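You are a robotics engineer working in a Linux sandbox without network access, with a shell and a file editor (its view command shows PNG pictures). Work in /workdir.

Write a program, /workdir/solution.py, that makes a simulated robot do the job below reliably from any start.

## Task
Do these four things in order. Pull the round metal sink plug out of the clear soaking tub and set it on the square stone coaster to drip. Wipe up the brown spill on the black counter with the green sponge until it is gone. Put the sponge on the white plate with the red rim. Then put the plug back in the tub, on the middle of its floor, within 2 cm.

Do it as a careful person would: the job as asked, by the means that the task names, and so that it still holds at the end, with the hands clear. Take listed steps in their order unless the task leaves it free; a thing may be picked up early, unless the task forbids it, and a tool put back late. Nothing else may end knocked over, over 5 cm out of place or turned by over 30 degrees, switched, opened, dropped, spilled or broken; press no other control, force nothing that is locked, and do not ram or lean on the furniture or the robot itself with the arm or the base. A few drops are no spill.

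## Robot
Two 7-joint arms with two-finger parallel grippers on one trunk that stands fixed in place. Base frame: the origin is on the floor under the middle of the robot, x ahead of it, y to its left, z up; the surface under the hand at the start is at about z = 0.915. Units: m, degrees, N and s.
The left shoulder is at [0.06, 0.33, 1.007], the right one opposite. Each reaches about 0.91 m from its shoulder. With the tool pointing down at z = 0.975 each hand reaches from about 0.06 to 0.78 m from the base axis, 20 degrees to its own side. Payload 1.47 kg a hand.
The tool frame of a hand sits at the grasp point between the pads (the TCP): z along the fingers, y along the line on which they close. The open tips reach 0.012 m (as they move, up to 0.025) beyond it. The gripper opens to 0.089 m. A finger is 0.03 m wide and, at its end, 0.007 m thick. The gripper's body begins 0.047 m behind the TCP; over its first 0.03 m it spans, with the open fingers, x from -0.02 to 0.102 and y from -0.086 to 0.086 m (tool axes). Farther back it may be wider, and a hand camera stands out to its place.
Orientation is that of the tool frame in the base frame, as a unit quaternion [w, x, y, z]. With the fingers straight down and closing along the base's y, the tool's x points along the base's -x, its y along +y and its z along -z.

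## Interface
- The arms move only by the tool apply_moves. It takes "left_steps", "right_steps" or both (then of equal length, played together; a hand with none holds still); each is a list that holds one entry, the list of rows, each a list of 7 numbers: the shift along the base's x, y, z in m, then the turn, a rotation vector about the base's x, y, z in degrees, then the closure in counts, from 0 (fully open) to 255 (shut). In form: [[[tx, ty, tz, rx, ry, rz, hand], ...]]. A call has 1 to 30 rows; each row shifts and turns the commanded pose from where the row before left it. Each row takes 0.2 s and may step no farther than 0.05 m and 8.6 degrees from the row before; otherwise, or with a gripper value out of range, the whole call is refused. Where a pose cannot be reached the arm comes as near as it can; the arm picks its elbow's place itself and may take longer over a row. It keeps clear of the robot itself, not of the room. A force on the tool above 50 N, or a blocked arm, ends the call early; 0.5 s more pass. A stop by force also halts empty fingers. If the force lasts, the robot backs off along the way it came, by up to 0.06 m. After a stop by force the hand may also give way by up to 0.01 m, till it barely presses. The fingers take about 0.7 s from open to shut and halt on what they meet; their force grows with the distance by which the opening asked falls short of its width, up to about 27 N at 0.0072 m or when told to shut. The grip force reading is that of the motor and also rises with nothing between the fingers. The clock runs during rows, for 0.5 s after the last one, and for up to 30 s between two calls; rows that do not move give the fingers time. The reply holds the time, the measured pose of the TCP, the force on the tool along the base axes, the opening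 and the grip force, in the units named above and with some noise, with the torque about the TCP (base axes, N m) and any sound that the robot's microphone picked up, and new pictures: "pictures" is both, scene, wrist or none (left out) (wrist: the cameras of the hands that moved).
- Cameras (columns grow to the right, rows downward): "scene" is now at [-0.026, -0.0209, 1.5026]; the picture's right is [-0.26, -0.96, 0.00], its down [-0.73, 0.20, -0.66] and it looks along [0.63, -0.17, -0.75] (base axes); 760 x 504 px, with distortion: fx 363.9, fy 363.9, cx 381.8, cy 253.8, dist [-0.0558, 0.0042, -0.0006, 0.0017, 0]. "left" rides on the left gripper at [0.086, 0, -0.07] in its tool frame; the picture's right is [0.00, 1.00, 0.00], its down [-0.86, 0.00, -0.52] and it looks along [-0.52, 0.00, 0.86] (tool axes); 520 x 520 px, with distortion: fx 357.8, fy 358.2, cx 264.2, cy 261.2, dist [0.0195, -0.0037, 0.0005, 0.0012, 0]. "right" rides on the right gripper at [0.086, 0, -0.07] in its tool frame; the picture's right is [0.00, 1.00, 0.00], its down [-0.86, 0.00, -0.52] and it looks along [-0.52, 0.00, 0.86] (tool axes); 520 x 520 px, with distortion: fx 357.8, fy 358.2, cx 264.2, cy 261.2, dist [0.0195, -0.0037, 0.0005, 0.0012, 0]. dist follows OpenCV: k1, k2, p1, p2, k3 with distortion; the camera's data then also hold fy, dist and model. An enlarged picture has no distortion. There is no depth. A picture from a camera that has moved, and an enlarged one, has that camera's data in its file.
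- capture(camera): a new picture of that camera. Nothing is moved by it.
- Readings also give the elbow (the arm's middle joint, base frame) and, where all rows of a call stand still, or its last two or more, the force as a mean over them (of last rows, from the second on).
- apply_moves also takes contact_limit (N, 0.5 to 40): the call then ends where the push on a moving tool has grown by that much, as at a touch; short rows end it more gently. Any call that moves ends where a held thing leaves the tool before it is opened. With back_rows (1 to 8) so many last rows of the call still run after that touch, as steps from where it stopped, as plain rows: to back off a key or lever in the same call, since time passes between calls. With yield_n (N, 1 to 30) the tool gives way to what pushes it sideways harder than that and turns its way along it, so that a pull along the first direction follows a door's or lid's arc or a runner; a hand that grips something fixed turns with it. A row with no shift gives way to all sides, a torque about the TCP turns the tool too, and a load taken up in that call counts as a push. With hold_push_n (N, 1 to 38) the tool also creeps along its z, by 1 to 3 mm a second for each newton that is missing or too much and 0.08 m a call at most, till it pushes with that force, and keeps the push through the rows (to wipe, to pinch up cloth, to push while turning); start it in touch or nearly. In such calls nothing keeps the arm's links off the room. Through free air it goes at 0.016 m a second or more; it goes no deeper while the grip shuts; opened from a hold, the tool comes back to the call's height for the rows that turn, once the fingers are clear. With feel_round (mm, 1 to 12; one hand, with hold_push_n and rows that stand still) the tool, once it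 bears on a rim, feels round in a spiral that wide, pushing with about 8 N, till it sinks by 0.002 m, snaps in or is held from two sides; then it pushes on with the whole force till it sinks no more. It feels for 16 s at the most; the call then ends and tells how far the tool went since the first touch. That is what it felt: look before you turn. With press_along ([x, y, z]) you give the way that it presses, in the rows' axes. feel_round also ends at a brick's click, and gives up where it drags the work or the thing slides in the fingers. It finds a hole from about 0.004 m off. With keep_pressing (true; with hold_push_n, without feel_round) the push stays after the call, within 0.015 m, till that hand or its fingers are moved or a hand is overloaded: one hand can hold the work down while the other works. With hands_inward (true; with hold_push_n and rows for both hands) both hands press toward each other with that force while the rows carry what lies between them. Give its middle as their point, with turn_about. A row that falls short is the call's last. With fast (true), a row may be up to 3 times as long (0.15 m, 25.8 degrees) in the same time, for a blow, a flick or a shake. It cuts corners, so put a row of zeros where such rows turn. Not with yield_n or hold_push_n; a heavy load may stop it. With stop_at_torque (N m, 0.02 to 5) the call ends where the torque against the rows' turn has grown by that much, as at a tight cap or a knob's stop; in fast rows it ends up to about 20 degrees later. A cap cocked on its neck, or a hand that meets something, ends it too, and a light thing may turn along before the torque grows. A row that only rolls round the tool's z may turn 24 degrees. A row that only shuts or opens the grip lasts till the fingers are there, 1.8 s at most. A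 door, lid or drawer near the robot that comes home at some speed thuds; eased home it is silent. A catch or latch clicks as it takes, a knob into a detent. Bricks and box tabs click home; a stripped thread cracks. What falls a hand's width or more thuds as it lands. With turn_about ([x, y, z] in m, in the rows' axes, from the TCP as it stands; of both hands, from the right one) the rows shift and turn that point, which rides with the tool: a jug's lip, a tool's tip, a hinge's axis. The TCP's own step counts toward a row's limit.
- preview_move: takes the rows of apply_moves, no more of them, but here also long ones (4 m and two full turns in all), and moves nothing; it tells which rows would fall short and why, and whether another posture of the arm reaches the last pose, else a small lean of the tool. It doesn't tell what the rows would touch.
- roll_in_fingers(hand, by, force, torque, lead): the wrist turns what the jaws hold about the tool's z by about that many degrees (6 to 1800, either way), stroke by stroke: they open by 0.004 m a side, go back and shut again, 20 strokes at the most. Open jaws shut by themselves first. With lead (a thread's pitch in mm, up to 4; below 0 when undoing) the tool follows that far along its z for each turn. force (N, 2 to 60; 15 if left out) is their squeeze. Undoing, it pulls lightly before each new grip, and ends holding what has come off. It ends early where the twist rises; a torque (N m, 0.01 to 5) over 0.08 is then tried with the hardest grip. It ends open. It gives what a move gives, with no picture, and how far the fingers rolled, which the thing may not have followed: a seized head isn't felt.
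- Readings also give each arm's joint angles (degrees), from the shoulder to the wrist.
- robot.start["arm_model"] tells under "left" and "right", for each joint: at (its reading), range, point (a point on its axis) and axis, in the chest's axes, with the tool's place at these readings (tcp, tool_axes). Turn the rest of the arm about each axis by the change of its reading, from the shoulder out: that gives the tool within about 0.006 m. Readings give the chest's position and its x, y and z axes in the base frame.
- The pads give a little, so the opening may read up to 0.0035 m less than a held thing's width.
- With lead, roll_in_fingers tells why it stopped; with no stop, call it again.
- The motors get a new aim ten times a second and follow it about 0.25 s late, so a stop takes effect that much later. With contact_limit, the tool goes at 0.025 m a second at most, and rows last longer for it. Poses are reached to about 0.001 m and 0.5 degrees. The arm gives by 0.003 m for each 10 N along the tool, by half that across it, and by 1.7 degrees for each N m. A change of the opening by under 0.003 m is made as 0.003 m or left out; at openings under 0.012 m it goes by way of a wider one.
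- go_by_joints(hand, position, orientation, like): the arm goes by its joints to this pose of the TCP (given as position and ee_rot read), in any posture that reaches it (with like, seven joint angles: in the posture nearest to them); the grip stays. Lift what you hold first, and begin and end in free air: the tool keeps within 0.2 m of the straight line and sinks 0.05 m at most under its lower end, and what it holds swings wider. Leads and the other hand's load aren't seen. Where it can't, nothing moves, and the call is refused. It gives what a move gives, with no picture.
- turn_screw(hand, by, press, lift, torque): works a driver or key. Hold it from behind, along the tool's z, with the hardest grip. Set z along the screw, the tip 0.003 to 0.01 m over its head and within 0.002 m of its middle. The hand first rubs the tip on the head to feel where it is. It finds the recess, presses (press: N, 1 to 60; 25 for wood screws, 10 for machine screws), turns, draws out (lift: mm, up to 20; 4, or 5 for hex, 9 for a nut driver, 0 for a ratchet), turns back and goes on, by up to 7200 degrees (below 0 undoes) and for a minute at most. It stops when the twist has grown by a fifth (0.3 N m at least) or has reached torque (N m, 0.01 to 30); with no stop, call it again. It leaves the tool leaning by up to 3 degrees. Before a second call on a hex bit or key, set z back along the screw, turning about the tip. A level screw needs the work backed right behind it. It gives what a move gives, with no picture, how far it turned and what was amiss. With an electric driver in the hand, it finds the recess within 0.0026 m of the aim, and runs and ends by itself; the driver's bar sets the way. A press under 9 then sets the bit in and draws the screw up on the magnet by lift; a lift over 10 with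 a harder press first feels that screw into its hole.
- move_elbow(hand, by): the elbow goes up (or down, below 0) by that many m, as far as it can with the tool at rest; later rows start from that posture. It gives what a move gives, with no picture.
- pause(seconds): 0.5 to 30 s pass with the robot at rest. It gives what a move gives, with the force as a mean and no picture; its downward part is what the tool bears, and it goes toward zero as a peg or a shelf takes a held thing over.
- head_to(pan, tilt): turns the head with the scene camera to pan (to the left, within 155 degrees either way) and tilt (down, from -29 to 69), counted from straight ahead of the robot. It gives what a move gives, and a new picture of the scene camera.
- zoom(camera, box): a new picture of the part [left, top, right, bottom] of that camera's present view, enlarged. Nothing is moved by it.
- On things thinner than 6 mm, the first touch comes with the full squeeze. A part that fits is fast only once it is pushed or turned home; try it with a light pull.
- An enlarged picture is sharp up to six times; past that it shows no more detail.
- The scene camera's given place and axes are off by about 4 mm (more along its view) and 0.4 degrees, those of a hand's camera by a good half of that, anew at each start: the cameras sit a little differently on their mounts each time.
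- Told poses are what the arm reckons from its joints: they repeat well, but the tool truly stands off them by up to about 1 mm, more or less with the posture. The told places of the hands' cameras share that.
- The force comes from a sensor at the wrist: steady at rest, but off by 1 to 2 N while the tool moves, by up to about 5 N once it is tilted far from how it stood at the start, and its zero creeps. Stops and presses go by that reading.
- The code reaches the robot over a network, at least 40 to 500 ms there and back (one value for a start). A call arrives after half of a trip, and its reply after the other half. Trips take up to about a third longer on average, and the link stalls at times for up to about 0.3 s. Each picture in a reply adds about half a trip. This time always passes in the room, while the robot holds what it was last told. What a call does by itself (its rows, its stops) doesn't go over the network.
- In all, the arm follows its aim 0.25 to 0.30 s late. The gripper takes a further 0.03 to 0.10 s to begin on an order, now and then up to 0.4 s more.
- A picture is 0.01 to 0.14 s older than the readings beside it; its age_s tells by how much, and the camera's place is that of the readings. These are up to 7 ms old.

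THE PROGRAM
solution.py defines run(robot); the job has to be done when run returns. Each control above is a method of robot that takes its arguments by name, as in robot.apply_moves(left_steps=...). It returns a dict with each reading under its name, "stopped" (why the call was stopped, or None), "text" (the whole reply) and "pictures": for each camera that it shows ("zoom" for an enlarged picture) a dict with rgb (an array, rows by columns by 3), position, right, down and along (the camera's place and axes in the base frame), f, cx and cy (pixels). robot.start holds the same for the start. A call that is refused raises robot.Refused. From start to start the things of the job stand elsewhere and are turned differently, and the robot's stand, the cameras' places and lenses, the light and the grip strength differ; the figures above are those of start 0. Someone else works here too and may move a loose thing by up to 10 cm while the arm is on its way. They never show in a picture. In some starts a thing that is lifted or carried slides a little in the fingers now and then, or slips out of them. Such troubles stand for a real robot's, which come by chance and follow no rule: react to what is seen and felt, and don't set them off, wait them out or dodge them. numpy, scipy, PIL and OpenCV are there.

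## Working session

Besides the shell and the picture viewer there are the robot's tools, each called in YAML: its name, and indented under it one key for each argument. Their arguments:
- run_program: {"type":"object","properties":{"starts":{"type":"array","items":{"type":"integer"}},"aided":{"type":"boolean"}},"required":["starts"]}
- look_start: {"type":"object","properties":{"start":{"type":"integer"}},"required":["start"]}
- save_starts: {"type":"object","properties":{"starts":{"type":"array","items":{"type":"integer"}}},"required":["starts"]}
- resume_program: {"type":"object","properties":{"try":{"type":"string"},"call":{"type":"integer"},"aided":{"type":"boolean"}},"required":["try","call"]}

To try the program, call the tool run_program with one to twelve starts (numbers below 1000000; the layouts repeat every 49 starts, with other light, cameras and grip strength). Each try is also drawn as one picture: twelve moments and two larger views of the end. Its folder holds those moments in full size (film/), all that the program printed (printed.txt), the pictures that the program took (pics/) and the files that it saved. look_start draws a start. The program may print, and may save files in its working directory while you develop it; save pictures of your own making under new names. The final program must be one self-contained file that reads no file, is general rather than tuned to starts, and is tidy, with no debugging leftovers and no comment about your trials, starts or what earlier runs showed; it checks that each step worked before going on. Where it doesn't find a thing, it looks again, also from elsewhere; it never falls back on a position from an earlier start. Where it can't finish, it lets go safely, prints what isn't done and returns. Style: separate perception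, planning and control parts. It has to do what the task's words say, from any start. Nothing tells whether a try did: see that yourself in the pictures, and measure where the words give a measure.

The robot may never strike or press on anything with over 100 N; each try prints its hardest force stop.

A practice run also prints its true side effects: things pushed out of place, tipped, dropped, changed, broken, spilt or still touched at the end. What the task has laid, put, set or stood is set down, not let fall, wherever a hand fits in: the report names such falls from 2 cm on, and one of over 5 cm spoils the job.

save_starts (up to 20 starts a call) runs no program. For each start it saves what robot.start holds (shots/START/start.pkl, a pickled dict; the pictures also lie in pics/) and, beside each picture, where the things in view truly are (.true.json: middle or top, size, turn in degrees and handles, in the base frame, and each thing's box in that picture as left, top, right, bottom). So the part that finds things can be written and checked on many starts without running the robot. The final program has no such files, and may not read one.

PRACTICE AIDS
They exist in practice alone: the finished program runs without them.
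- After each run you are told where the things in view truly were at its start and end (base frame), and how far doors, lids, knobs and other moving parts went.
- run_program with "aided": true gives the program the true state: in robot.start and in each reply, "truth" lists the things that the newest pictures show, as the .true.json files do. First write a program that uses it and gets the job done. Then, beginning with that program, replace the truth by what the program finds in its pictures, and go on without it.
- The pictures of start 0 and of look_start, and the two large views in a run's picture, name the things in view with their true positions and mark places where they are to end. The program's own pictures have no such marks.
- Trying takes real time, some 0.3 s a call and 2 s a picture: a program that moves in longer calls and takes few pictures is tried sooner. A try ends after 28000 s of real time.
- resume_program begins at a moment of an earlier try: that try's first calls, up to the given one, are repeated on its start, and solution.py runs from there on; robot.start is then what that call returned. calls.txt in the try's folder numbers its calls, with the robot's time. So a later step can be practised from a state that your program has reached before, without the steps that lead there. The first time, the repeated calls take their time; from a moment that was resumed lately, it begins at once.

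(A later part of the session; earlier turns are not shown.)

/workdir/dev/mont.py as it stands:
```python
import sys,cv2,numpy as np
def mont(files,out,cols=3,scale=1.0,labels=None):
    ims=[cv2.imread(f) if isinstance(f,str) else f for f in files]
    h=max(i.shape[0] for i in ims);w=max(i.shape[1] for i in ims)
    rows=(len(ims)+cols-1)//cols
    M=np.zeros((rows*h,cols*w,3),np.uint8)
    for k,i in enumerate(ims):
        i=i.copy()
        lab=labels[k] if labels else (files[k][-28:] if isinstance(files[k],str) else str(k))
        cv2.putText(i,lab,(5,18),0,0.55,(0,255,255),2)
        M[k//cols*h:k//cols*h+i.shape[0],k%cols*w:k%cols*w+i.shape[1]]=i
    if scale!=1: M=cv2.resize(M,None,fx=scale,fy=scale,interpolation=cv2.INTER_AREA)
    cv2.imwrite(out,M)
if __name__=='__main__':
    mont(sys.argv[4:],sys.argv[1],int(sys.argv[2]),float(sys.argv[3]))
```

View /workdir/dev/m1.png

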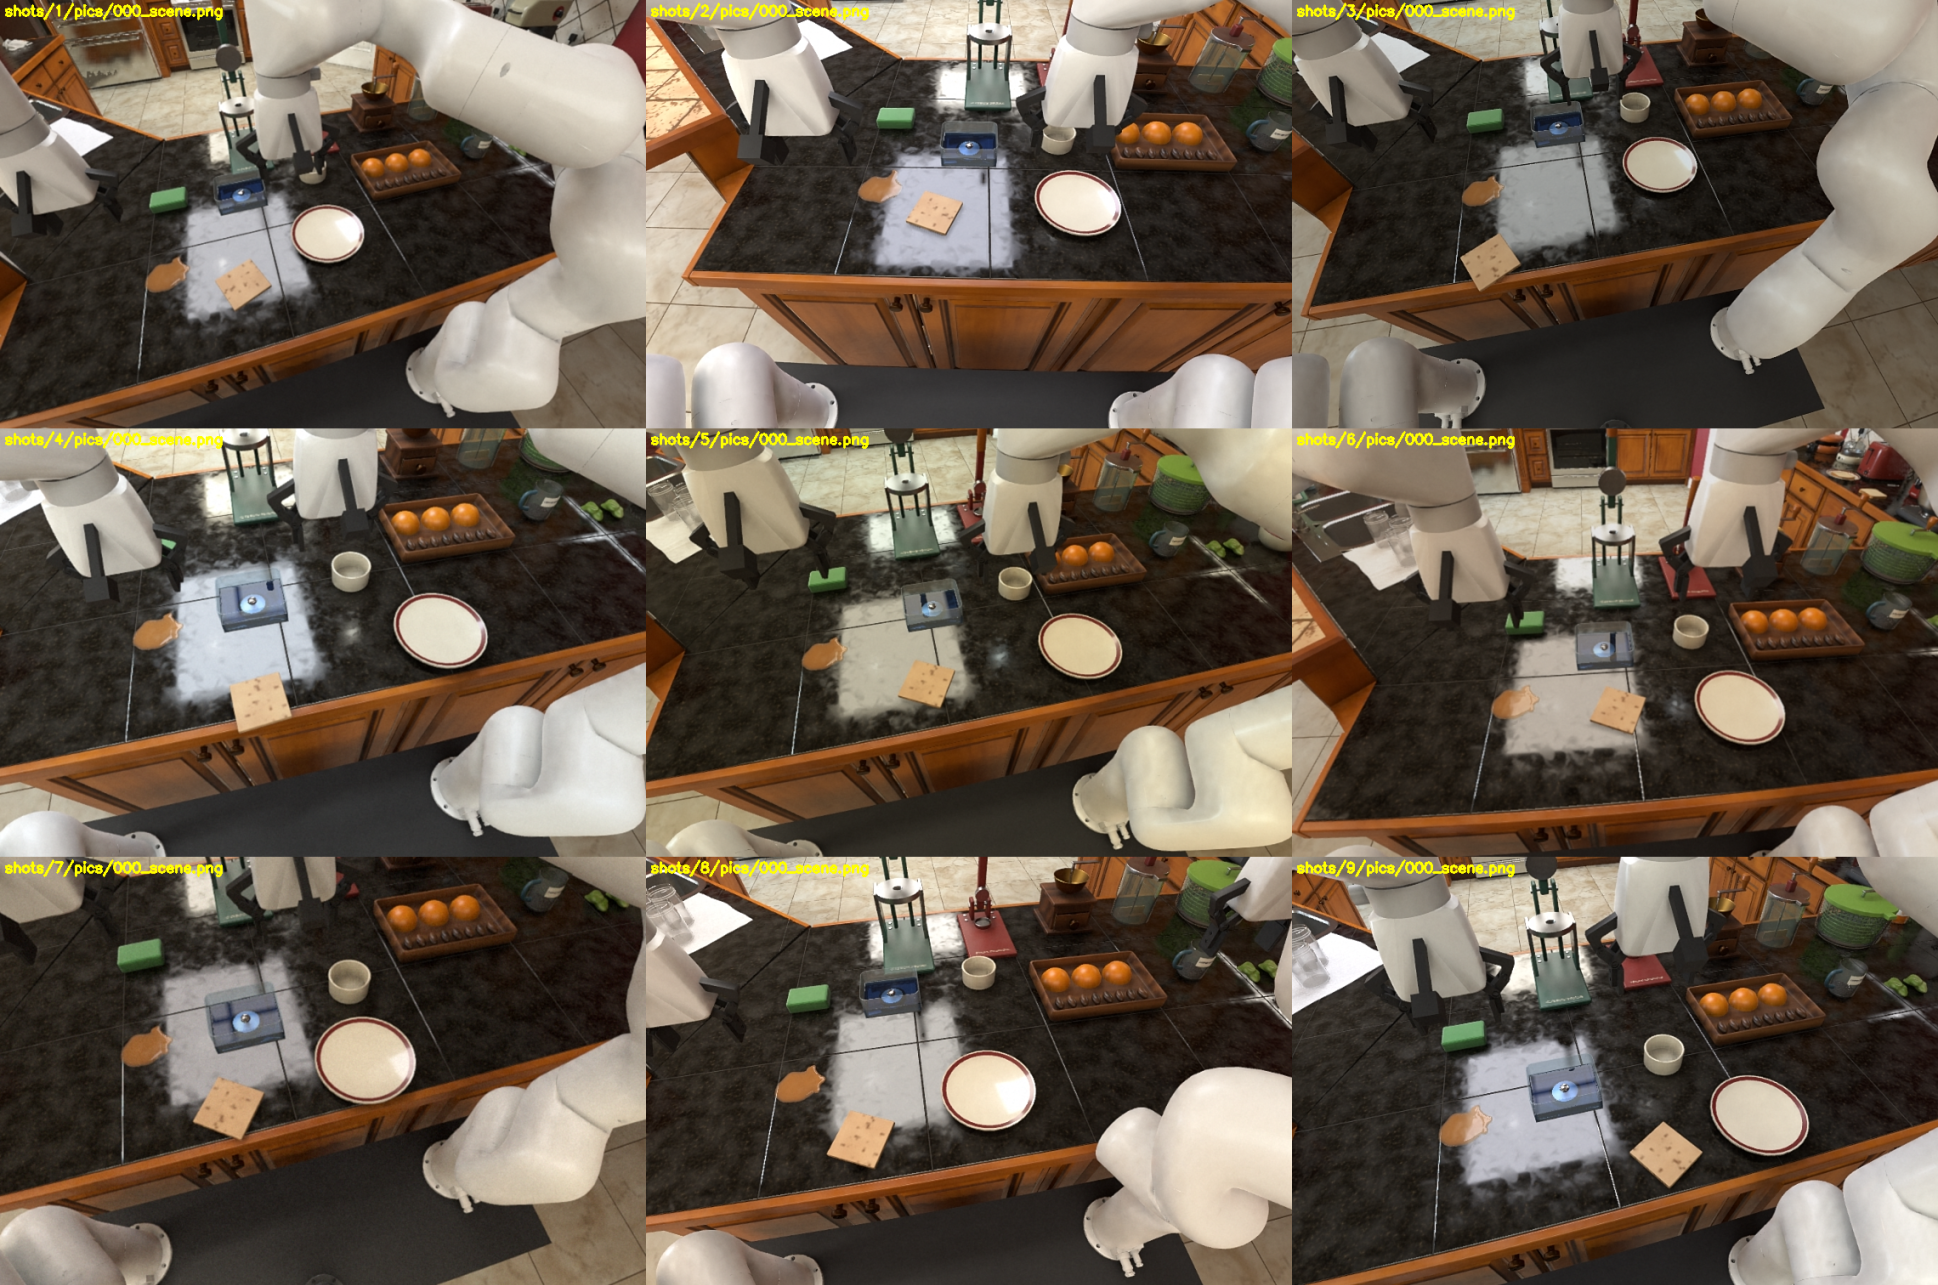

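```bash
cd /workdir; python3 dev/mont.py dev/m2.png 4 0.62 $(for i in `seq 10 29`; do echo shots/$i/pics/000_scene.png; done); python3 dev/mont.py dev/m3.png 4 0.9 $(for i in 1 4 7 9 ; do echo shots/$i/pics/000_left.png shots/$i/pics/000_right.png; done)
```

```text
(no output)
```

View /workdir/dev/m2.png

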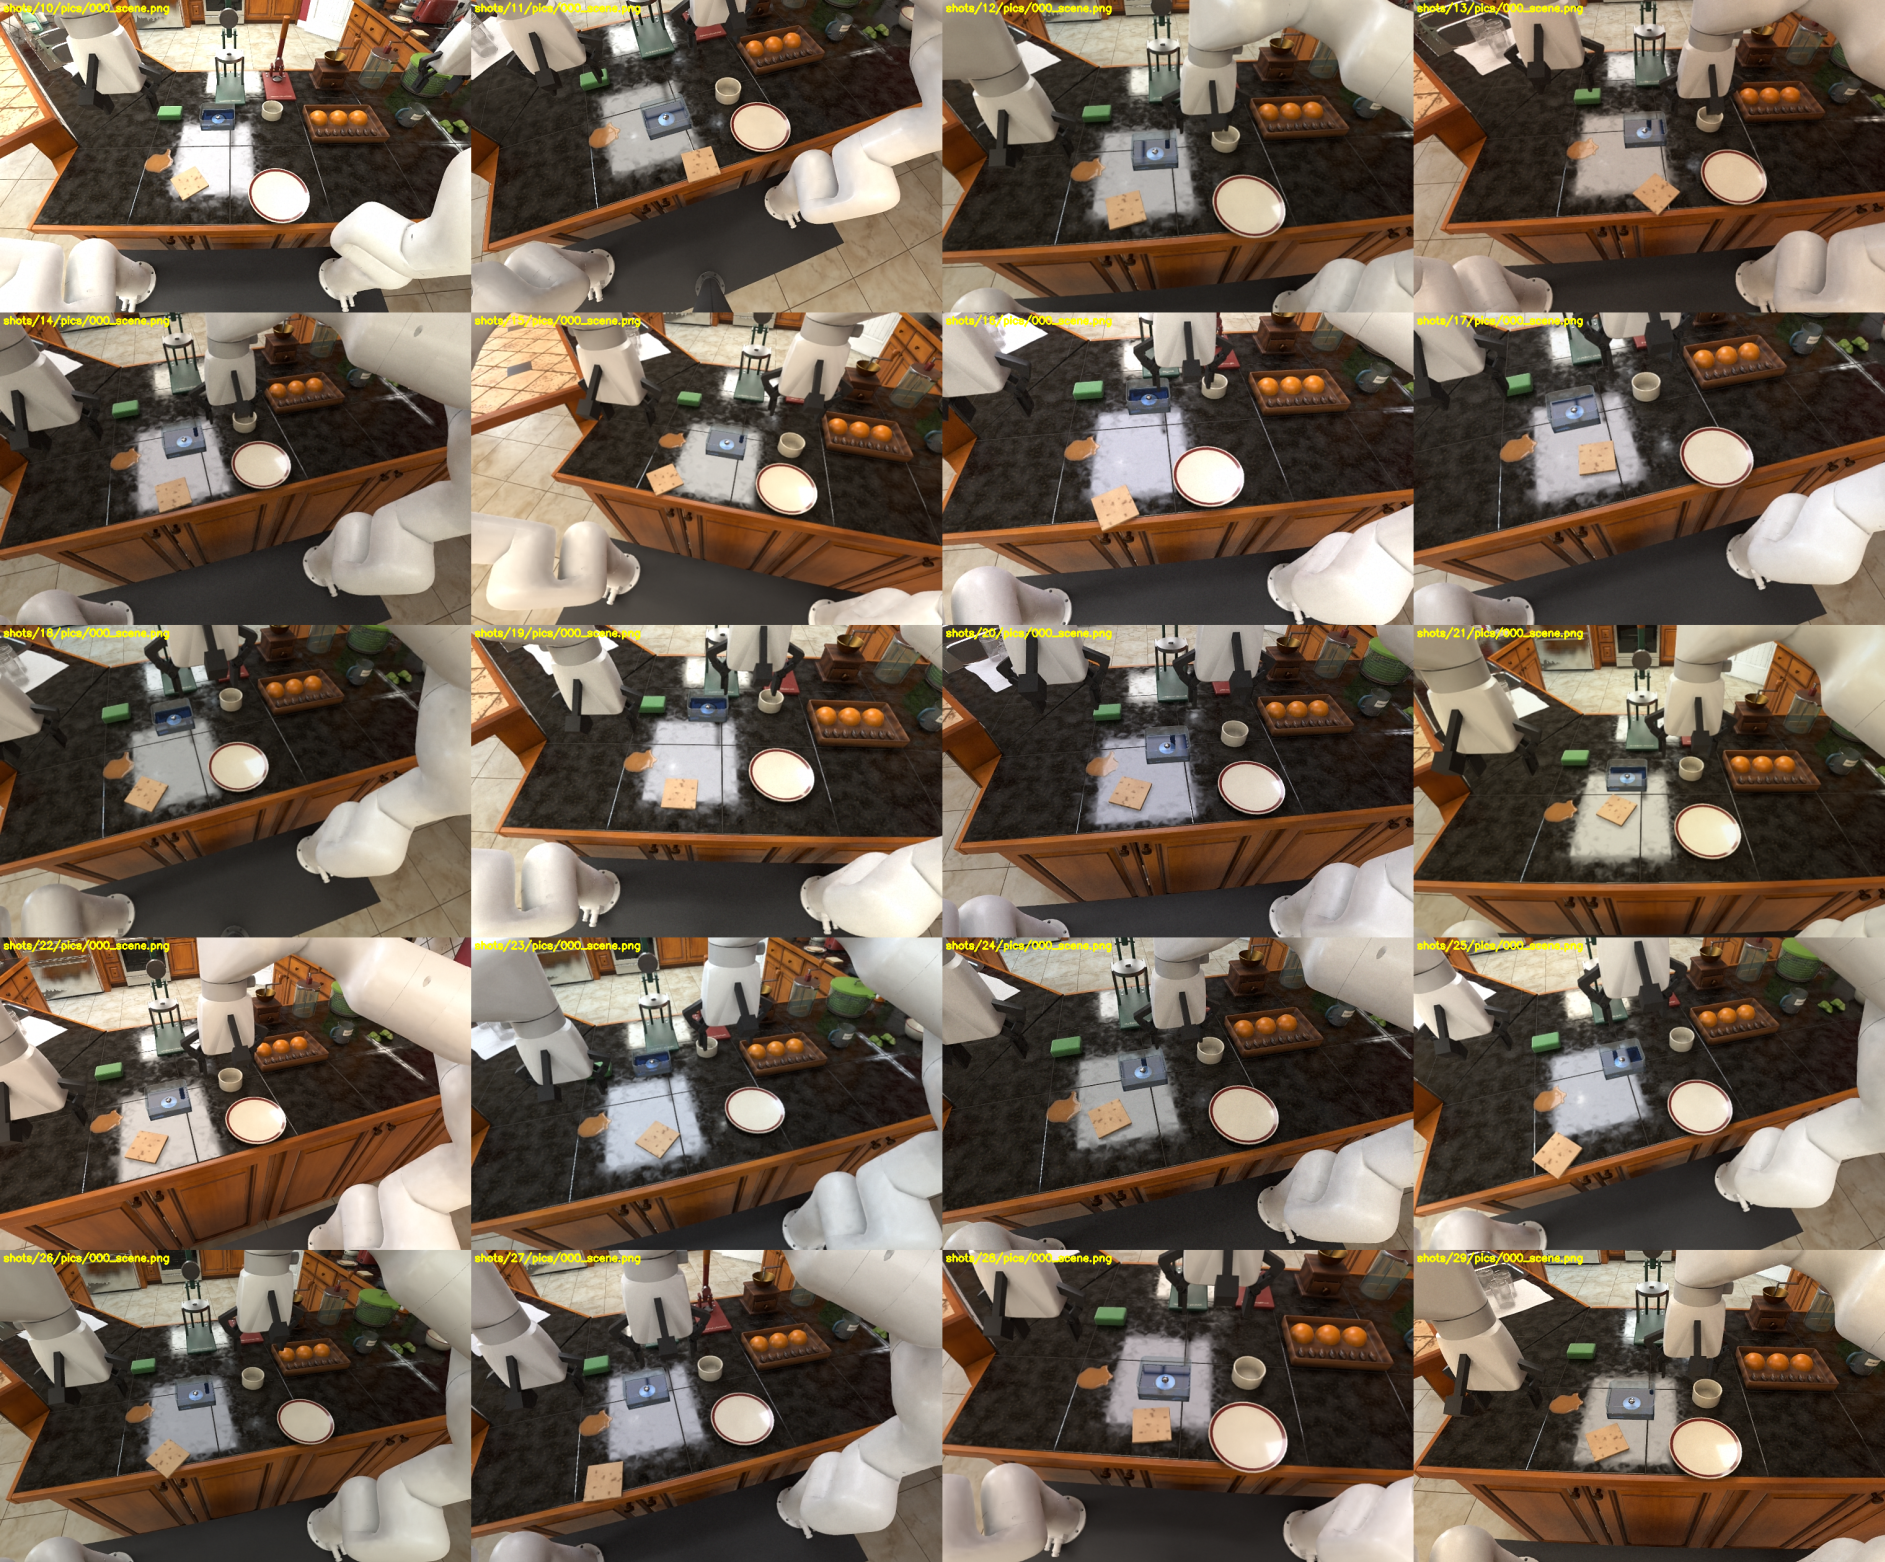

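View /workdir/dev/m3.png

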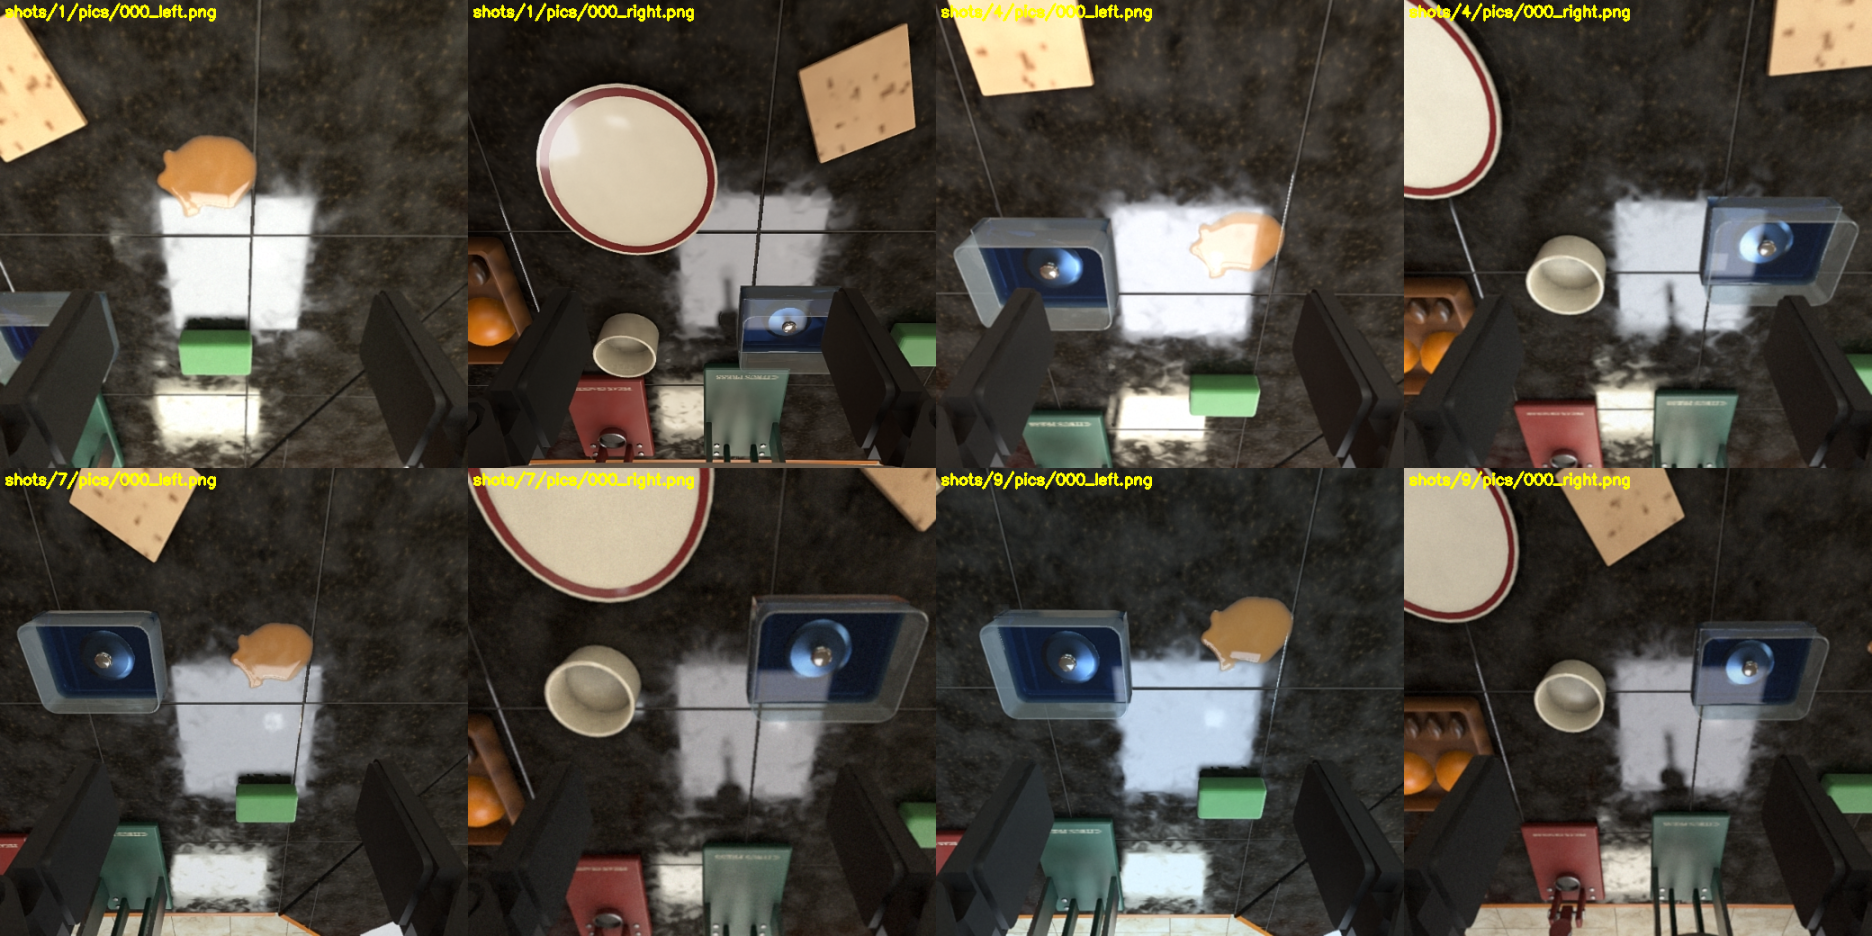

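```bash
cd /workdir; cat > dev/lib.py <<'E'
import numpy as np, cv2, pickle
from scipy.spatial.transform import Rotation as Rot
def qm(q): return Rot.from_quat([q[1],q[2],q[3],q[0]]).as_matrix()
DOWN=np.diag([-1.,1,-1])
def tool(yaw=0,lean=0,heading=0):
    h=np.radians(heading)
    ax=np.array([np.sin(h),-np.cos(h),0])
    return Rot.from_rotvec(ax*np.radians(lean)).as_matrix()@Rot.from_euler('z',yaw,degrees=True).as_matrix()@DOWN
class B:
    def __init__(s,robot):
        s.r=robot; s.last=robot.start; s.g={'left':0,'right':0}
    def pose(s,h): return np.array(s.last[h+'_position']),qm(s.last[h+'_ee_rot'])
    def rows(s,h,p,R,step=0.045,g=None,ang=8):
        p0,R0=s.pose(h)
        if p is None:p=p0
        if R is None:R=R0
        d=np.array(p)-p0; rv=np.degrees(Rot.from_matrix(R@R0.T).as_rotvec())
        n=max(1,int(np.ceil(max(np.linalg.norm(d)/step,np.linalg.norm(rv)/ang))))
        if g is not None: s.g[h]=g
        return [[*map(float,d/n),*map(float,rv/n),s.g[h]] for _ in range(n)]
    def go(s,h,p=None,R=None,g=None,step=0.045,**k):
        rows=s.rows(h,p,R,step,g)
        while rows:
            s.last=s.r.apply_moves(**{h+'_steps':[rows[:30]]},**k); rows=rows[30:]
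            if s.last['stopped']: break
        return s.last
    def say(s,h,tag):
        l=s.last
        print(tag,'t',l['clock'],l[h+'_position'],'F',l[h+'_force'],'T',l[h+'_torque'],'w',l[h+'_gripper_width'],'ff',l[h+'_finger_force'],'q',l[h+'_joint angles'],'stop',l['stopped'])
def truth(r,name):
    for t in r['truth']:
        if t['name']==name: return t
E
cat dev/lib.py > solution.py; cat >> solution.py <<'E'
def run(robot):
    b=B(robot)
    print(type(robot.start['truth']), robot.start['truth'] if isinstance(robot.start['truth'],dict) else len(robot.start['truth']))
    print([m for m in dir(robot) if not m.startswith('_')])
    plug=np.array([0.49,0.02,0.941])
    b.go('right',[0.3,-0.55,1.2],tool(0)); b.say('right','park')
    print(b.last['text'])
    b.go('left',[0.3,0.55,1.2],tool(0)); b.say('left','park')
    r=robot.head_to(pan=0,tilt=50); print(r['text'])
    r=robot.zoom(camera='scene',box=[300,190,430,280]); print({k:v for k,v in r['pictures']['zoom'].items() if k!='rgb'},r['pictures']['zoom']['rgb'].shape)
    b.go('left',plug+[0,0,0.2],tool(0),pictures='wrist'); b.say('left','above')
    b.go('left',plug+[0,0,0.09],tool(0),pictures='both'); b.say('left','above')
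    r=robot.zoom(camera='left',box=[180,130,350,300])
    b.go('left',plug+[-0.12,0,0.09],tool(0,25,0),pictures='both'); b.say('left','lean')
    r=robot.zoom(camera='left',box=[180,130,350,300])
    b.go('left',plug+[0,0,0.12],tool(90),pictures='both'); b.say('left','yaw90')
    b.go('left',plug+[0,0,0.12],tool(170),pictures='both'); b.say('left','yaw170')
    b.go('left',plug+[0,0,0.12],tool(180,20,0),pictures='both'); b.say('left','yaw180')
    for p,lean in [([0.83,0.23,0.93],0),([0.83,0.23,0.93],20),([0.83,0.23,0.93],30),([0.714,0.02,0.94],10),([0.29,-0.39,0.94],25)]:
        hd=np.degrees(np.arctan2(p[1]-0.33,p[0]-0.06))
        rows=b.rows('left',p,tool(180+hd,lean,hd))
        r=robot.preview_move(left_steps=[rows[:30]]); print(p,lean,r['text'],[k for k in r])
E
```

```text
(no output)
```

run_program:
  starts: [4]
  aided: true

```text
start 4: the program ran to its end; ended at 29 s after 17 calls; force stops 0; side effects: none; picture: runs/003_start4/film.png
truly, at the start (base frame, m): plug middle [0.49, 0.02, 0.932], turned -90.0 degrees; travertine coaster middle [0.263, 0.035, 0.919], turned -175.0 degrees; green sponge middle [0.73, 0.23, 0.93]; side plate middle [0.336, -0.347, 0.925], turned -167.0 degrees; soak tub top [0.49, 0.02, 0.919], turned -90.0 degrees; soaking tub middle [0.49, 0.02, 0.945], turned -90.0 degrees; nut dish middle [0.53, -0.21, 0.938], turned -90.0 degrees; pecan in its shell middle [0.595, -0.385, 0.931], turned -90.0 degrees; pecan in its shell middle [0.595, -0.417, 0.931], turned -83.0 degrees
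truly, at the end (base frame, m): plug middle [0.49, 0.02, 0.932], turned -90.0 degrees; travertine coaster middle [0.263, 0.035, 0.919], turned -175.0 degrees; green sponge middle [0.73, 0.23, 0.93]; side plate middle [0.336, -0.347, 0.925], turned -167.0 degrees; soak tub top [0.49, 0.02, 0.919], turned -90.0 degrees; soaking tub middle [0.49, 0.02, 0.945], turned -90.0 degrees; nut dish middle [0.53, -0.21, 0.938], turned -90.0 degrees; pecan in its shell middle [0.595, -0.545, 0.931], turned -94.0 degrees; pecan in its shell middle [0.595, -0.577, 0.931], turned -94.0 degrees; pecan in its shell middle [0.595, -0.513, 0.931], turned -82.0 degrees; pecan in its shell middle [0.595, -0.609, 0.931], turned -82.0 degrees; pecan in its shell middle [0.595, -0.481, 0.931], turned -92.0 degrees; pecan in its shell middle [0.595, -0.449, 0.931], turned -96.0 degrees; pecan in its shell middle [0.595, -0.417, 0.931], turned -83.0 degrees; pecan in its shell middle [0.595, -0.385, 0.931], turned -90.0 degrees; wooden fruit tray middle [0.65, -0.5, 0.932], turned -90.0 degrees
r_force: 0.2
left_joint angles: [70.1, -63.9, -36.6, 94.2, -47.5, 133.4, -164.9]
left_elbow: [0.0059, 0.5708, 1.1739]
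right_position: [0.3004, -0.5492, 1.2005]
right_ee_rot: [-0.001, 0.0, 1.0, 0.0]
right_force: [0.0, -0.1, 0.0]
right_torque: [0.0, -0.01, 0.01]
right_gripper_width: 0.0888
right_finger_force: 0.1
right_joint angles: [69.8, -63.6, -36.8, 94.2, -47.2, 133.1, -165.0]
right_elbow: [0.005, -0.569, 1.1749]
chest position: [0.0, 0.0003, 1.007]
chest axes: [[1.0, 0.0, 0.0], [0.0, 1.0, 0.0], [0.0, 0.0, 1.0]]
head pan, tilt: [0.1, 50.0]
{'position': array([-2.4100e-02,  1.0000e-04,  1.5013e+00]), 'right': array([ 0.0012, -1.    ,  0.    ]), 'down': array([-0.7657, -0.0009, -0.6433]), 'along': array([ 0.6433,  0.0008, -0.7657]), 'f': 2275.5, 'cx': 474.7, 'cy': 357.4, 'age_s': 0.037} (505, 760, 3)
above t 12.3 [0.491, 0.0193, 1.1405] F [0.6, -0.2, 0.6] T [0.03, 0.09, 0.0] w 0.0888 ff 0.0 q [167.6, -27.8, -108.2, 69.2, -26.7, 100.4, -127.6] stop None
above t 14.0 [0.4902, 0.0209, 1.0308] F [0.1, -0.4, 0.4] T [0.06, 0.03, 0.0] w 0.0888 ff 0.1 q [156.3, -26.2, -105.7, 92.6, -25.5, 81.2, -126.9] stop None
lean t 16.6 [0.3698, 0.02, 1.0307] F [-0.1, -0.1, -0.1] T [-0.01, 0.01, -0.01] w 0.0888 ff 0.0 q [105.3, -27.9, -43.0, 130.1, -46.2, 65.9, -98.3] stop None
yaw90 t 20.8 [0.4899, 0.0189, 1.0604] F [-0.1, -0.1, -0.3] T [0.02, -0.02, 0.0] w 0.0888 ff 0.0 q [87.3, 19.4, -62.8, 88.1, 17.9, 83.4, -66.5] stop None
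yaw170 t 24.2 [0.4897, 0.0212, 1.062] F [0.2, -0.4, 0.0] T [0.06, 0.03, 0.0] w 0.0888 ff 0.1 q [95.8, 28.0, -78.5, 87.8, 27.4, 86.5, 7.4] stop None
yaw180 t 26.3 [0.4903, 0.0195, 1.0618] F [0.4, -0.1, 0.0] T [0.0, 0.07, 0.0] w 0.0888 ff 0.1 q [125.6, 33.1, -101.8, 108.3, 26.5, 61.8, 17.7] stop None
[0.83, 0.23, 0.93] 0 left hand would fall short: row 8, 9, 10 (row 8: the arm is stretched; short by 0.003 m and 0.0 degrees; no clear posture reaches the last pose from here; it does with the tool turned by [-4.0, -30.0, 0.0] degrees about the base axes) ['stopped', 'text', 'left hand would fall short', 'truth', 'pictures']
[0.83, 0.23, 0.93] 20 every row is in reach ['stopped', 'text', 'every row is in reach', 'truth', 'pictures']
[0.83, 0.23, 0.93] 30 every row is in reach ['stopped', 'text', 'every row is in reach', 'truth', 'pictures']
[0.714, 0.02, 0.94] 10 every row is in reach ['stopped', 'text', 'every row is in reach', 'truth', 'pictures']
[0.29, -0.39, 0.94] 25 every row is in reach ['stopped', 'text', 'every row is in reach', 'truth', 'pictures']
```

```bash
cd /workdir; ls runs/003_start4 runs/003_start4/pics; head -c 2500 runs/003_start4/printed.txt; cat runs/003_start4/calls.txt | cut -c1-200; python3 dev/mont.py dev/m1.png 3 0.85 $(ls runs/003_start4/pics/*.png | tail -n +4 | head -9)
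```

```text
runs/003_start4:
calls.txt
film
film.png
pics
printed.txt
solution.py

runs/003_start4/pics:
000_left.json
000_left.png
000_right.json
000_right.png
000_scene.json
000_scene.png
004_scene.json
004_scene.png
005_zoom.json
005_zoom.png
006_left.json
006_left.png
007_left.json
007_left.png
007_scene.json
007_scene.png
008_zoom.json
008_zoom.png
009_left.json
009_left.png
009_scene.json
009_scene.png
010_zoom.json
010_zoom.png
011_left.json
011_left.png
011_scene.json
011_scene.png
012_left.json
012_left.png
012_scene.json
012_scene.png
013_left.json
013_left.png
013_scene.json
013_scene.png
<class 'list'> 9
['Refused', 'start']
park t 3.6 [0.2999, -0.5497, 1.2008] F [0.0, 0.1, -0.1] T [-0.01, 0.0, 0.0] w 0.0888 ff 0.1 q [69.8, -63.5, -36.8, 94.1, -47.2, 133.2, -165.1] stop None
clock: 3.6
left_position: [0.3588, 0.1561, 1.1515]
left_ee_rot: [0.0, 0.001, 1.0, 0.0]
left_force: [0.2, -0.6, -0.2]
left_torque: [0.09, 0.02, 0.0]
left_gripper_width: 0.0888
left_finger_force: 0.1
left_joint angles: [68.0, -26.9, -26.6, 108.7, -11.7, 95.6, -137.3]
left_elbow: [0.0479, 0.4229, 1.2901]
right_position: [0.2999, -0.5497, 1.2008]
right_ee_rot: [-0.001, 0.0, 1.0, 0.0]
right_force: [0.0, 0.1, -0.1]
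right_torque: [-0.01, 0.0, 0.0]
right_gripper_width: 0.0888
right_finger_force: 0.1
right_joint angles: [69.8, -63.5, -36.8, 94.1, -47.2, 133.2, -165.1]
right_elbow: [0.005, -0.5689, 1.1752]
right joints allow a turn about the tool's z of: [360.0, -30.0]
chest position: [0.0, 0.0003, 1.007]
chest axes: [[1.0, 0.0, 0.0], [0.0, 1.0, 0.0], [0.0, 0.0, 1.0]]
head pan, tilt: [-13.1, 55.2]
park t 6.3 [0.2993, 0.5506, 1.2003] F [0.3, -0.3, 0.0] T [0.03, 0.05, 0.0] w 0.0888 ff 0.0 q [70.1, -64.1, -36.6, 94.1, -47.4, 133.4, -165.0] stop None
clock: 7.9
left_position: [0.3003, 0.5502, 1.2001]
left_ee_rot: [0.0, 0.001, 1.0, 0.0]
left_force: [0.0, 0.0, -0.1]
left_torque: [-0.01, 0.0, 0.0]
left_gripper_width: 0.0888
left_finger_force: 0.2
left_joint angles: [70.1, -63.9, -36.6, 94.2, -47.5, 133.4, -164.9]
left_elbow: [0.0059, 0.5708, 1.1739]
right_position: [0.3004, -0.5492, 1.2005]
right_ee_rot: [-0.001, 0.0, 1.0, 0.0]
right_force: [0.0, -0.1, 0.0]
right_torque: [0.0, -0.01, 0.01]
right_gripper_width: 0.0888
right_finger_force: 0.1
right_joint angles: [69.8, -63.6, -36.8, 94.2, -47.2, 133.1, -165.0]
right_elbow: [0.005, -0.569, 1.1749]
chest position: [0.0, 0.0003, 1.007]
chest axes: [[1.0, 0.0, 0.0], [0.0, 1.0, 0.0], [0.0, 0.0, 1.0]]
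head pan, tilt: [0.1, 50.0]
{'position': array([-2.4100e-02,  1.0000e-04,  1.5013e+00]), 'right': array([ 0.0012, -1.    ,  0.    ]), 'down': array([-0.7657, -0.0009, -0.6433]), 'along': array([ 0.6433,  0.0008, -0.7657]), 'f': 2275.5, 'cx': 474.7, 'cy': 357.4, 'age_s': 0.037} (505, 760, 3)
above t 12.3 [0.491, 0.0193, 1.1405] F [0.6, -0.2, 0.6] T [0.03, 0.09, 0.0] w 0.0888 ff 0.0 q [167.6, -27.8, -108.2, 69.2, -26.7, 100.4, -127.6] stop None
above t 14.0 [0.4902, 0.0209, 1.0308] F [0.1, -0.4, 0.4] T [0.06, 0.03, 0.0] w 0.0888 ff 0.1 q [156.3, -26.2, -105.7, 92.6, -25.5, 81.2, -126.9] stop None
lean t 16.6 [0.3698, 0.02, 1.0307] F [-0.1, -0.1, -01 3.6 s apply_moves
2 6.3 s apply_moves
3 7.9 s head_to
4 8.5 s zoom
5 12.3 s apply_moves
6 14.0 s apply_moves
7 14.7 s zoom
8 16.6 s apply_moves
9 17.3 s zoom
10 20.8 s apply_moves
11 24.2 s apply_moves
12 26.3 s apply_moves
13 27.1 s preview_move
14 27.4 s preview_move
15 27.9 s preview_move
16 28.3 s preview_move
17 28.7 s preview_move
```

View /workdir/dev/m1.png

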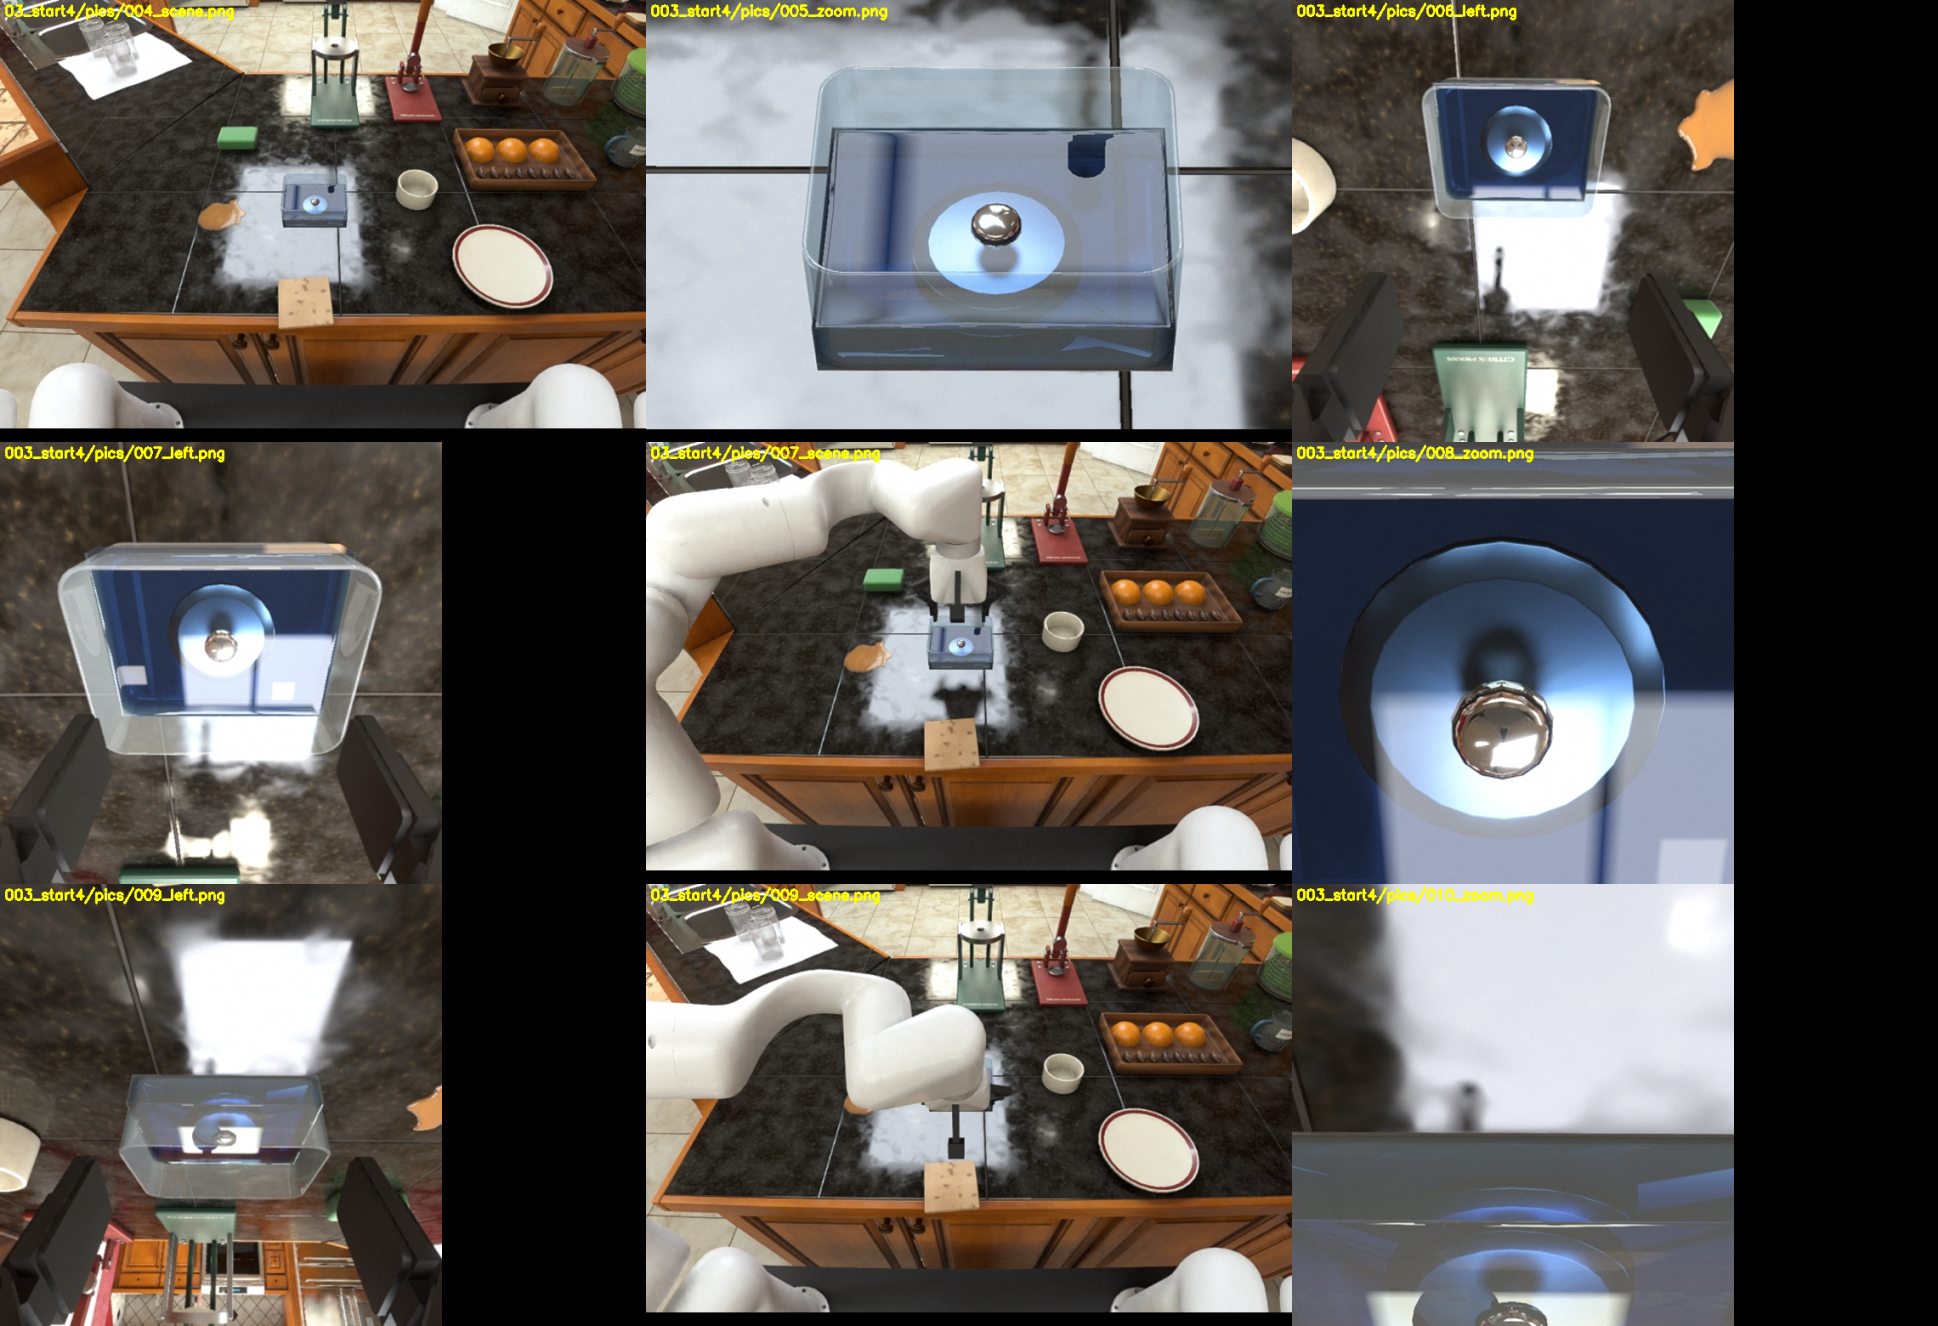

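```bash
cd /workdir; P=runs/003_start4/pics; python3 dev/mont.py dev/m1.png 3 0.8 $P/011_scene.png $P/012_scene.png $P/013_scene.png $P/011_left.png $P/012_left.png $P/013_left.png
```

```text
(no output)
```

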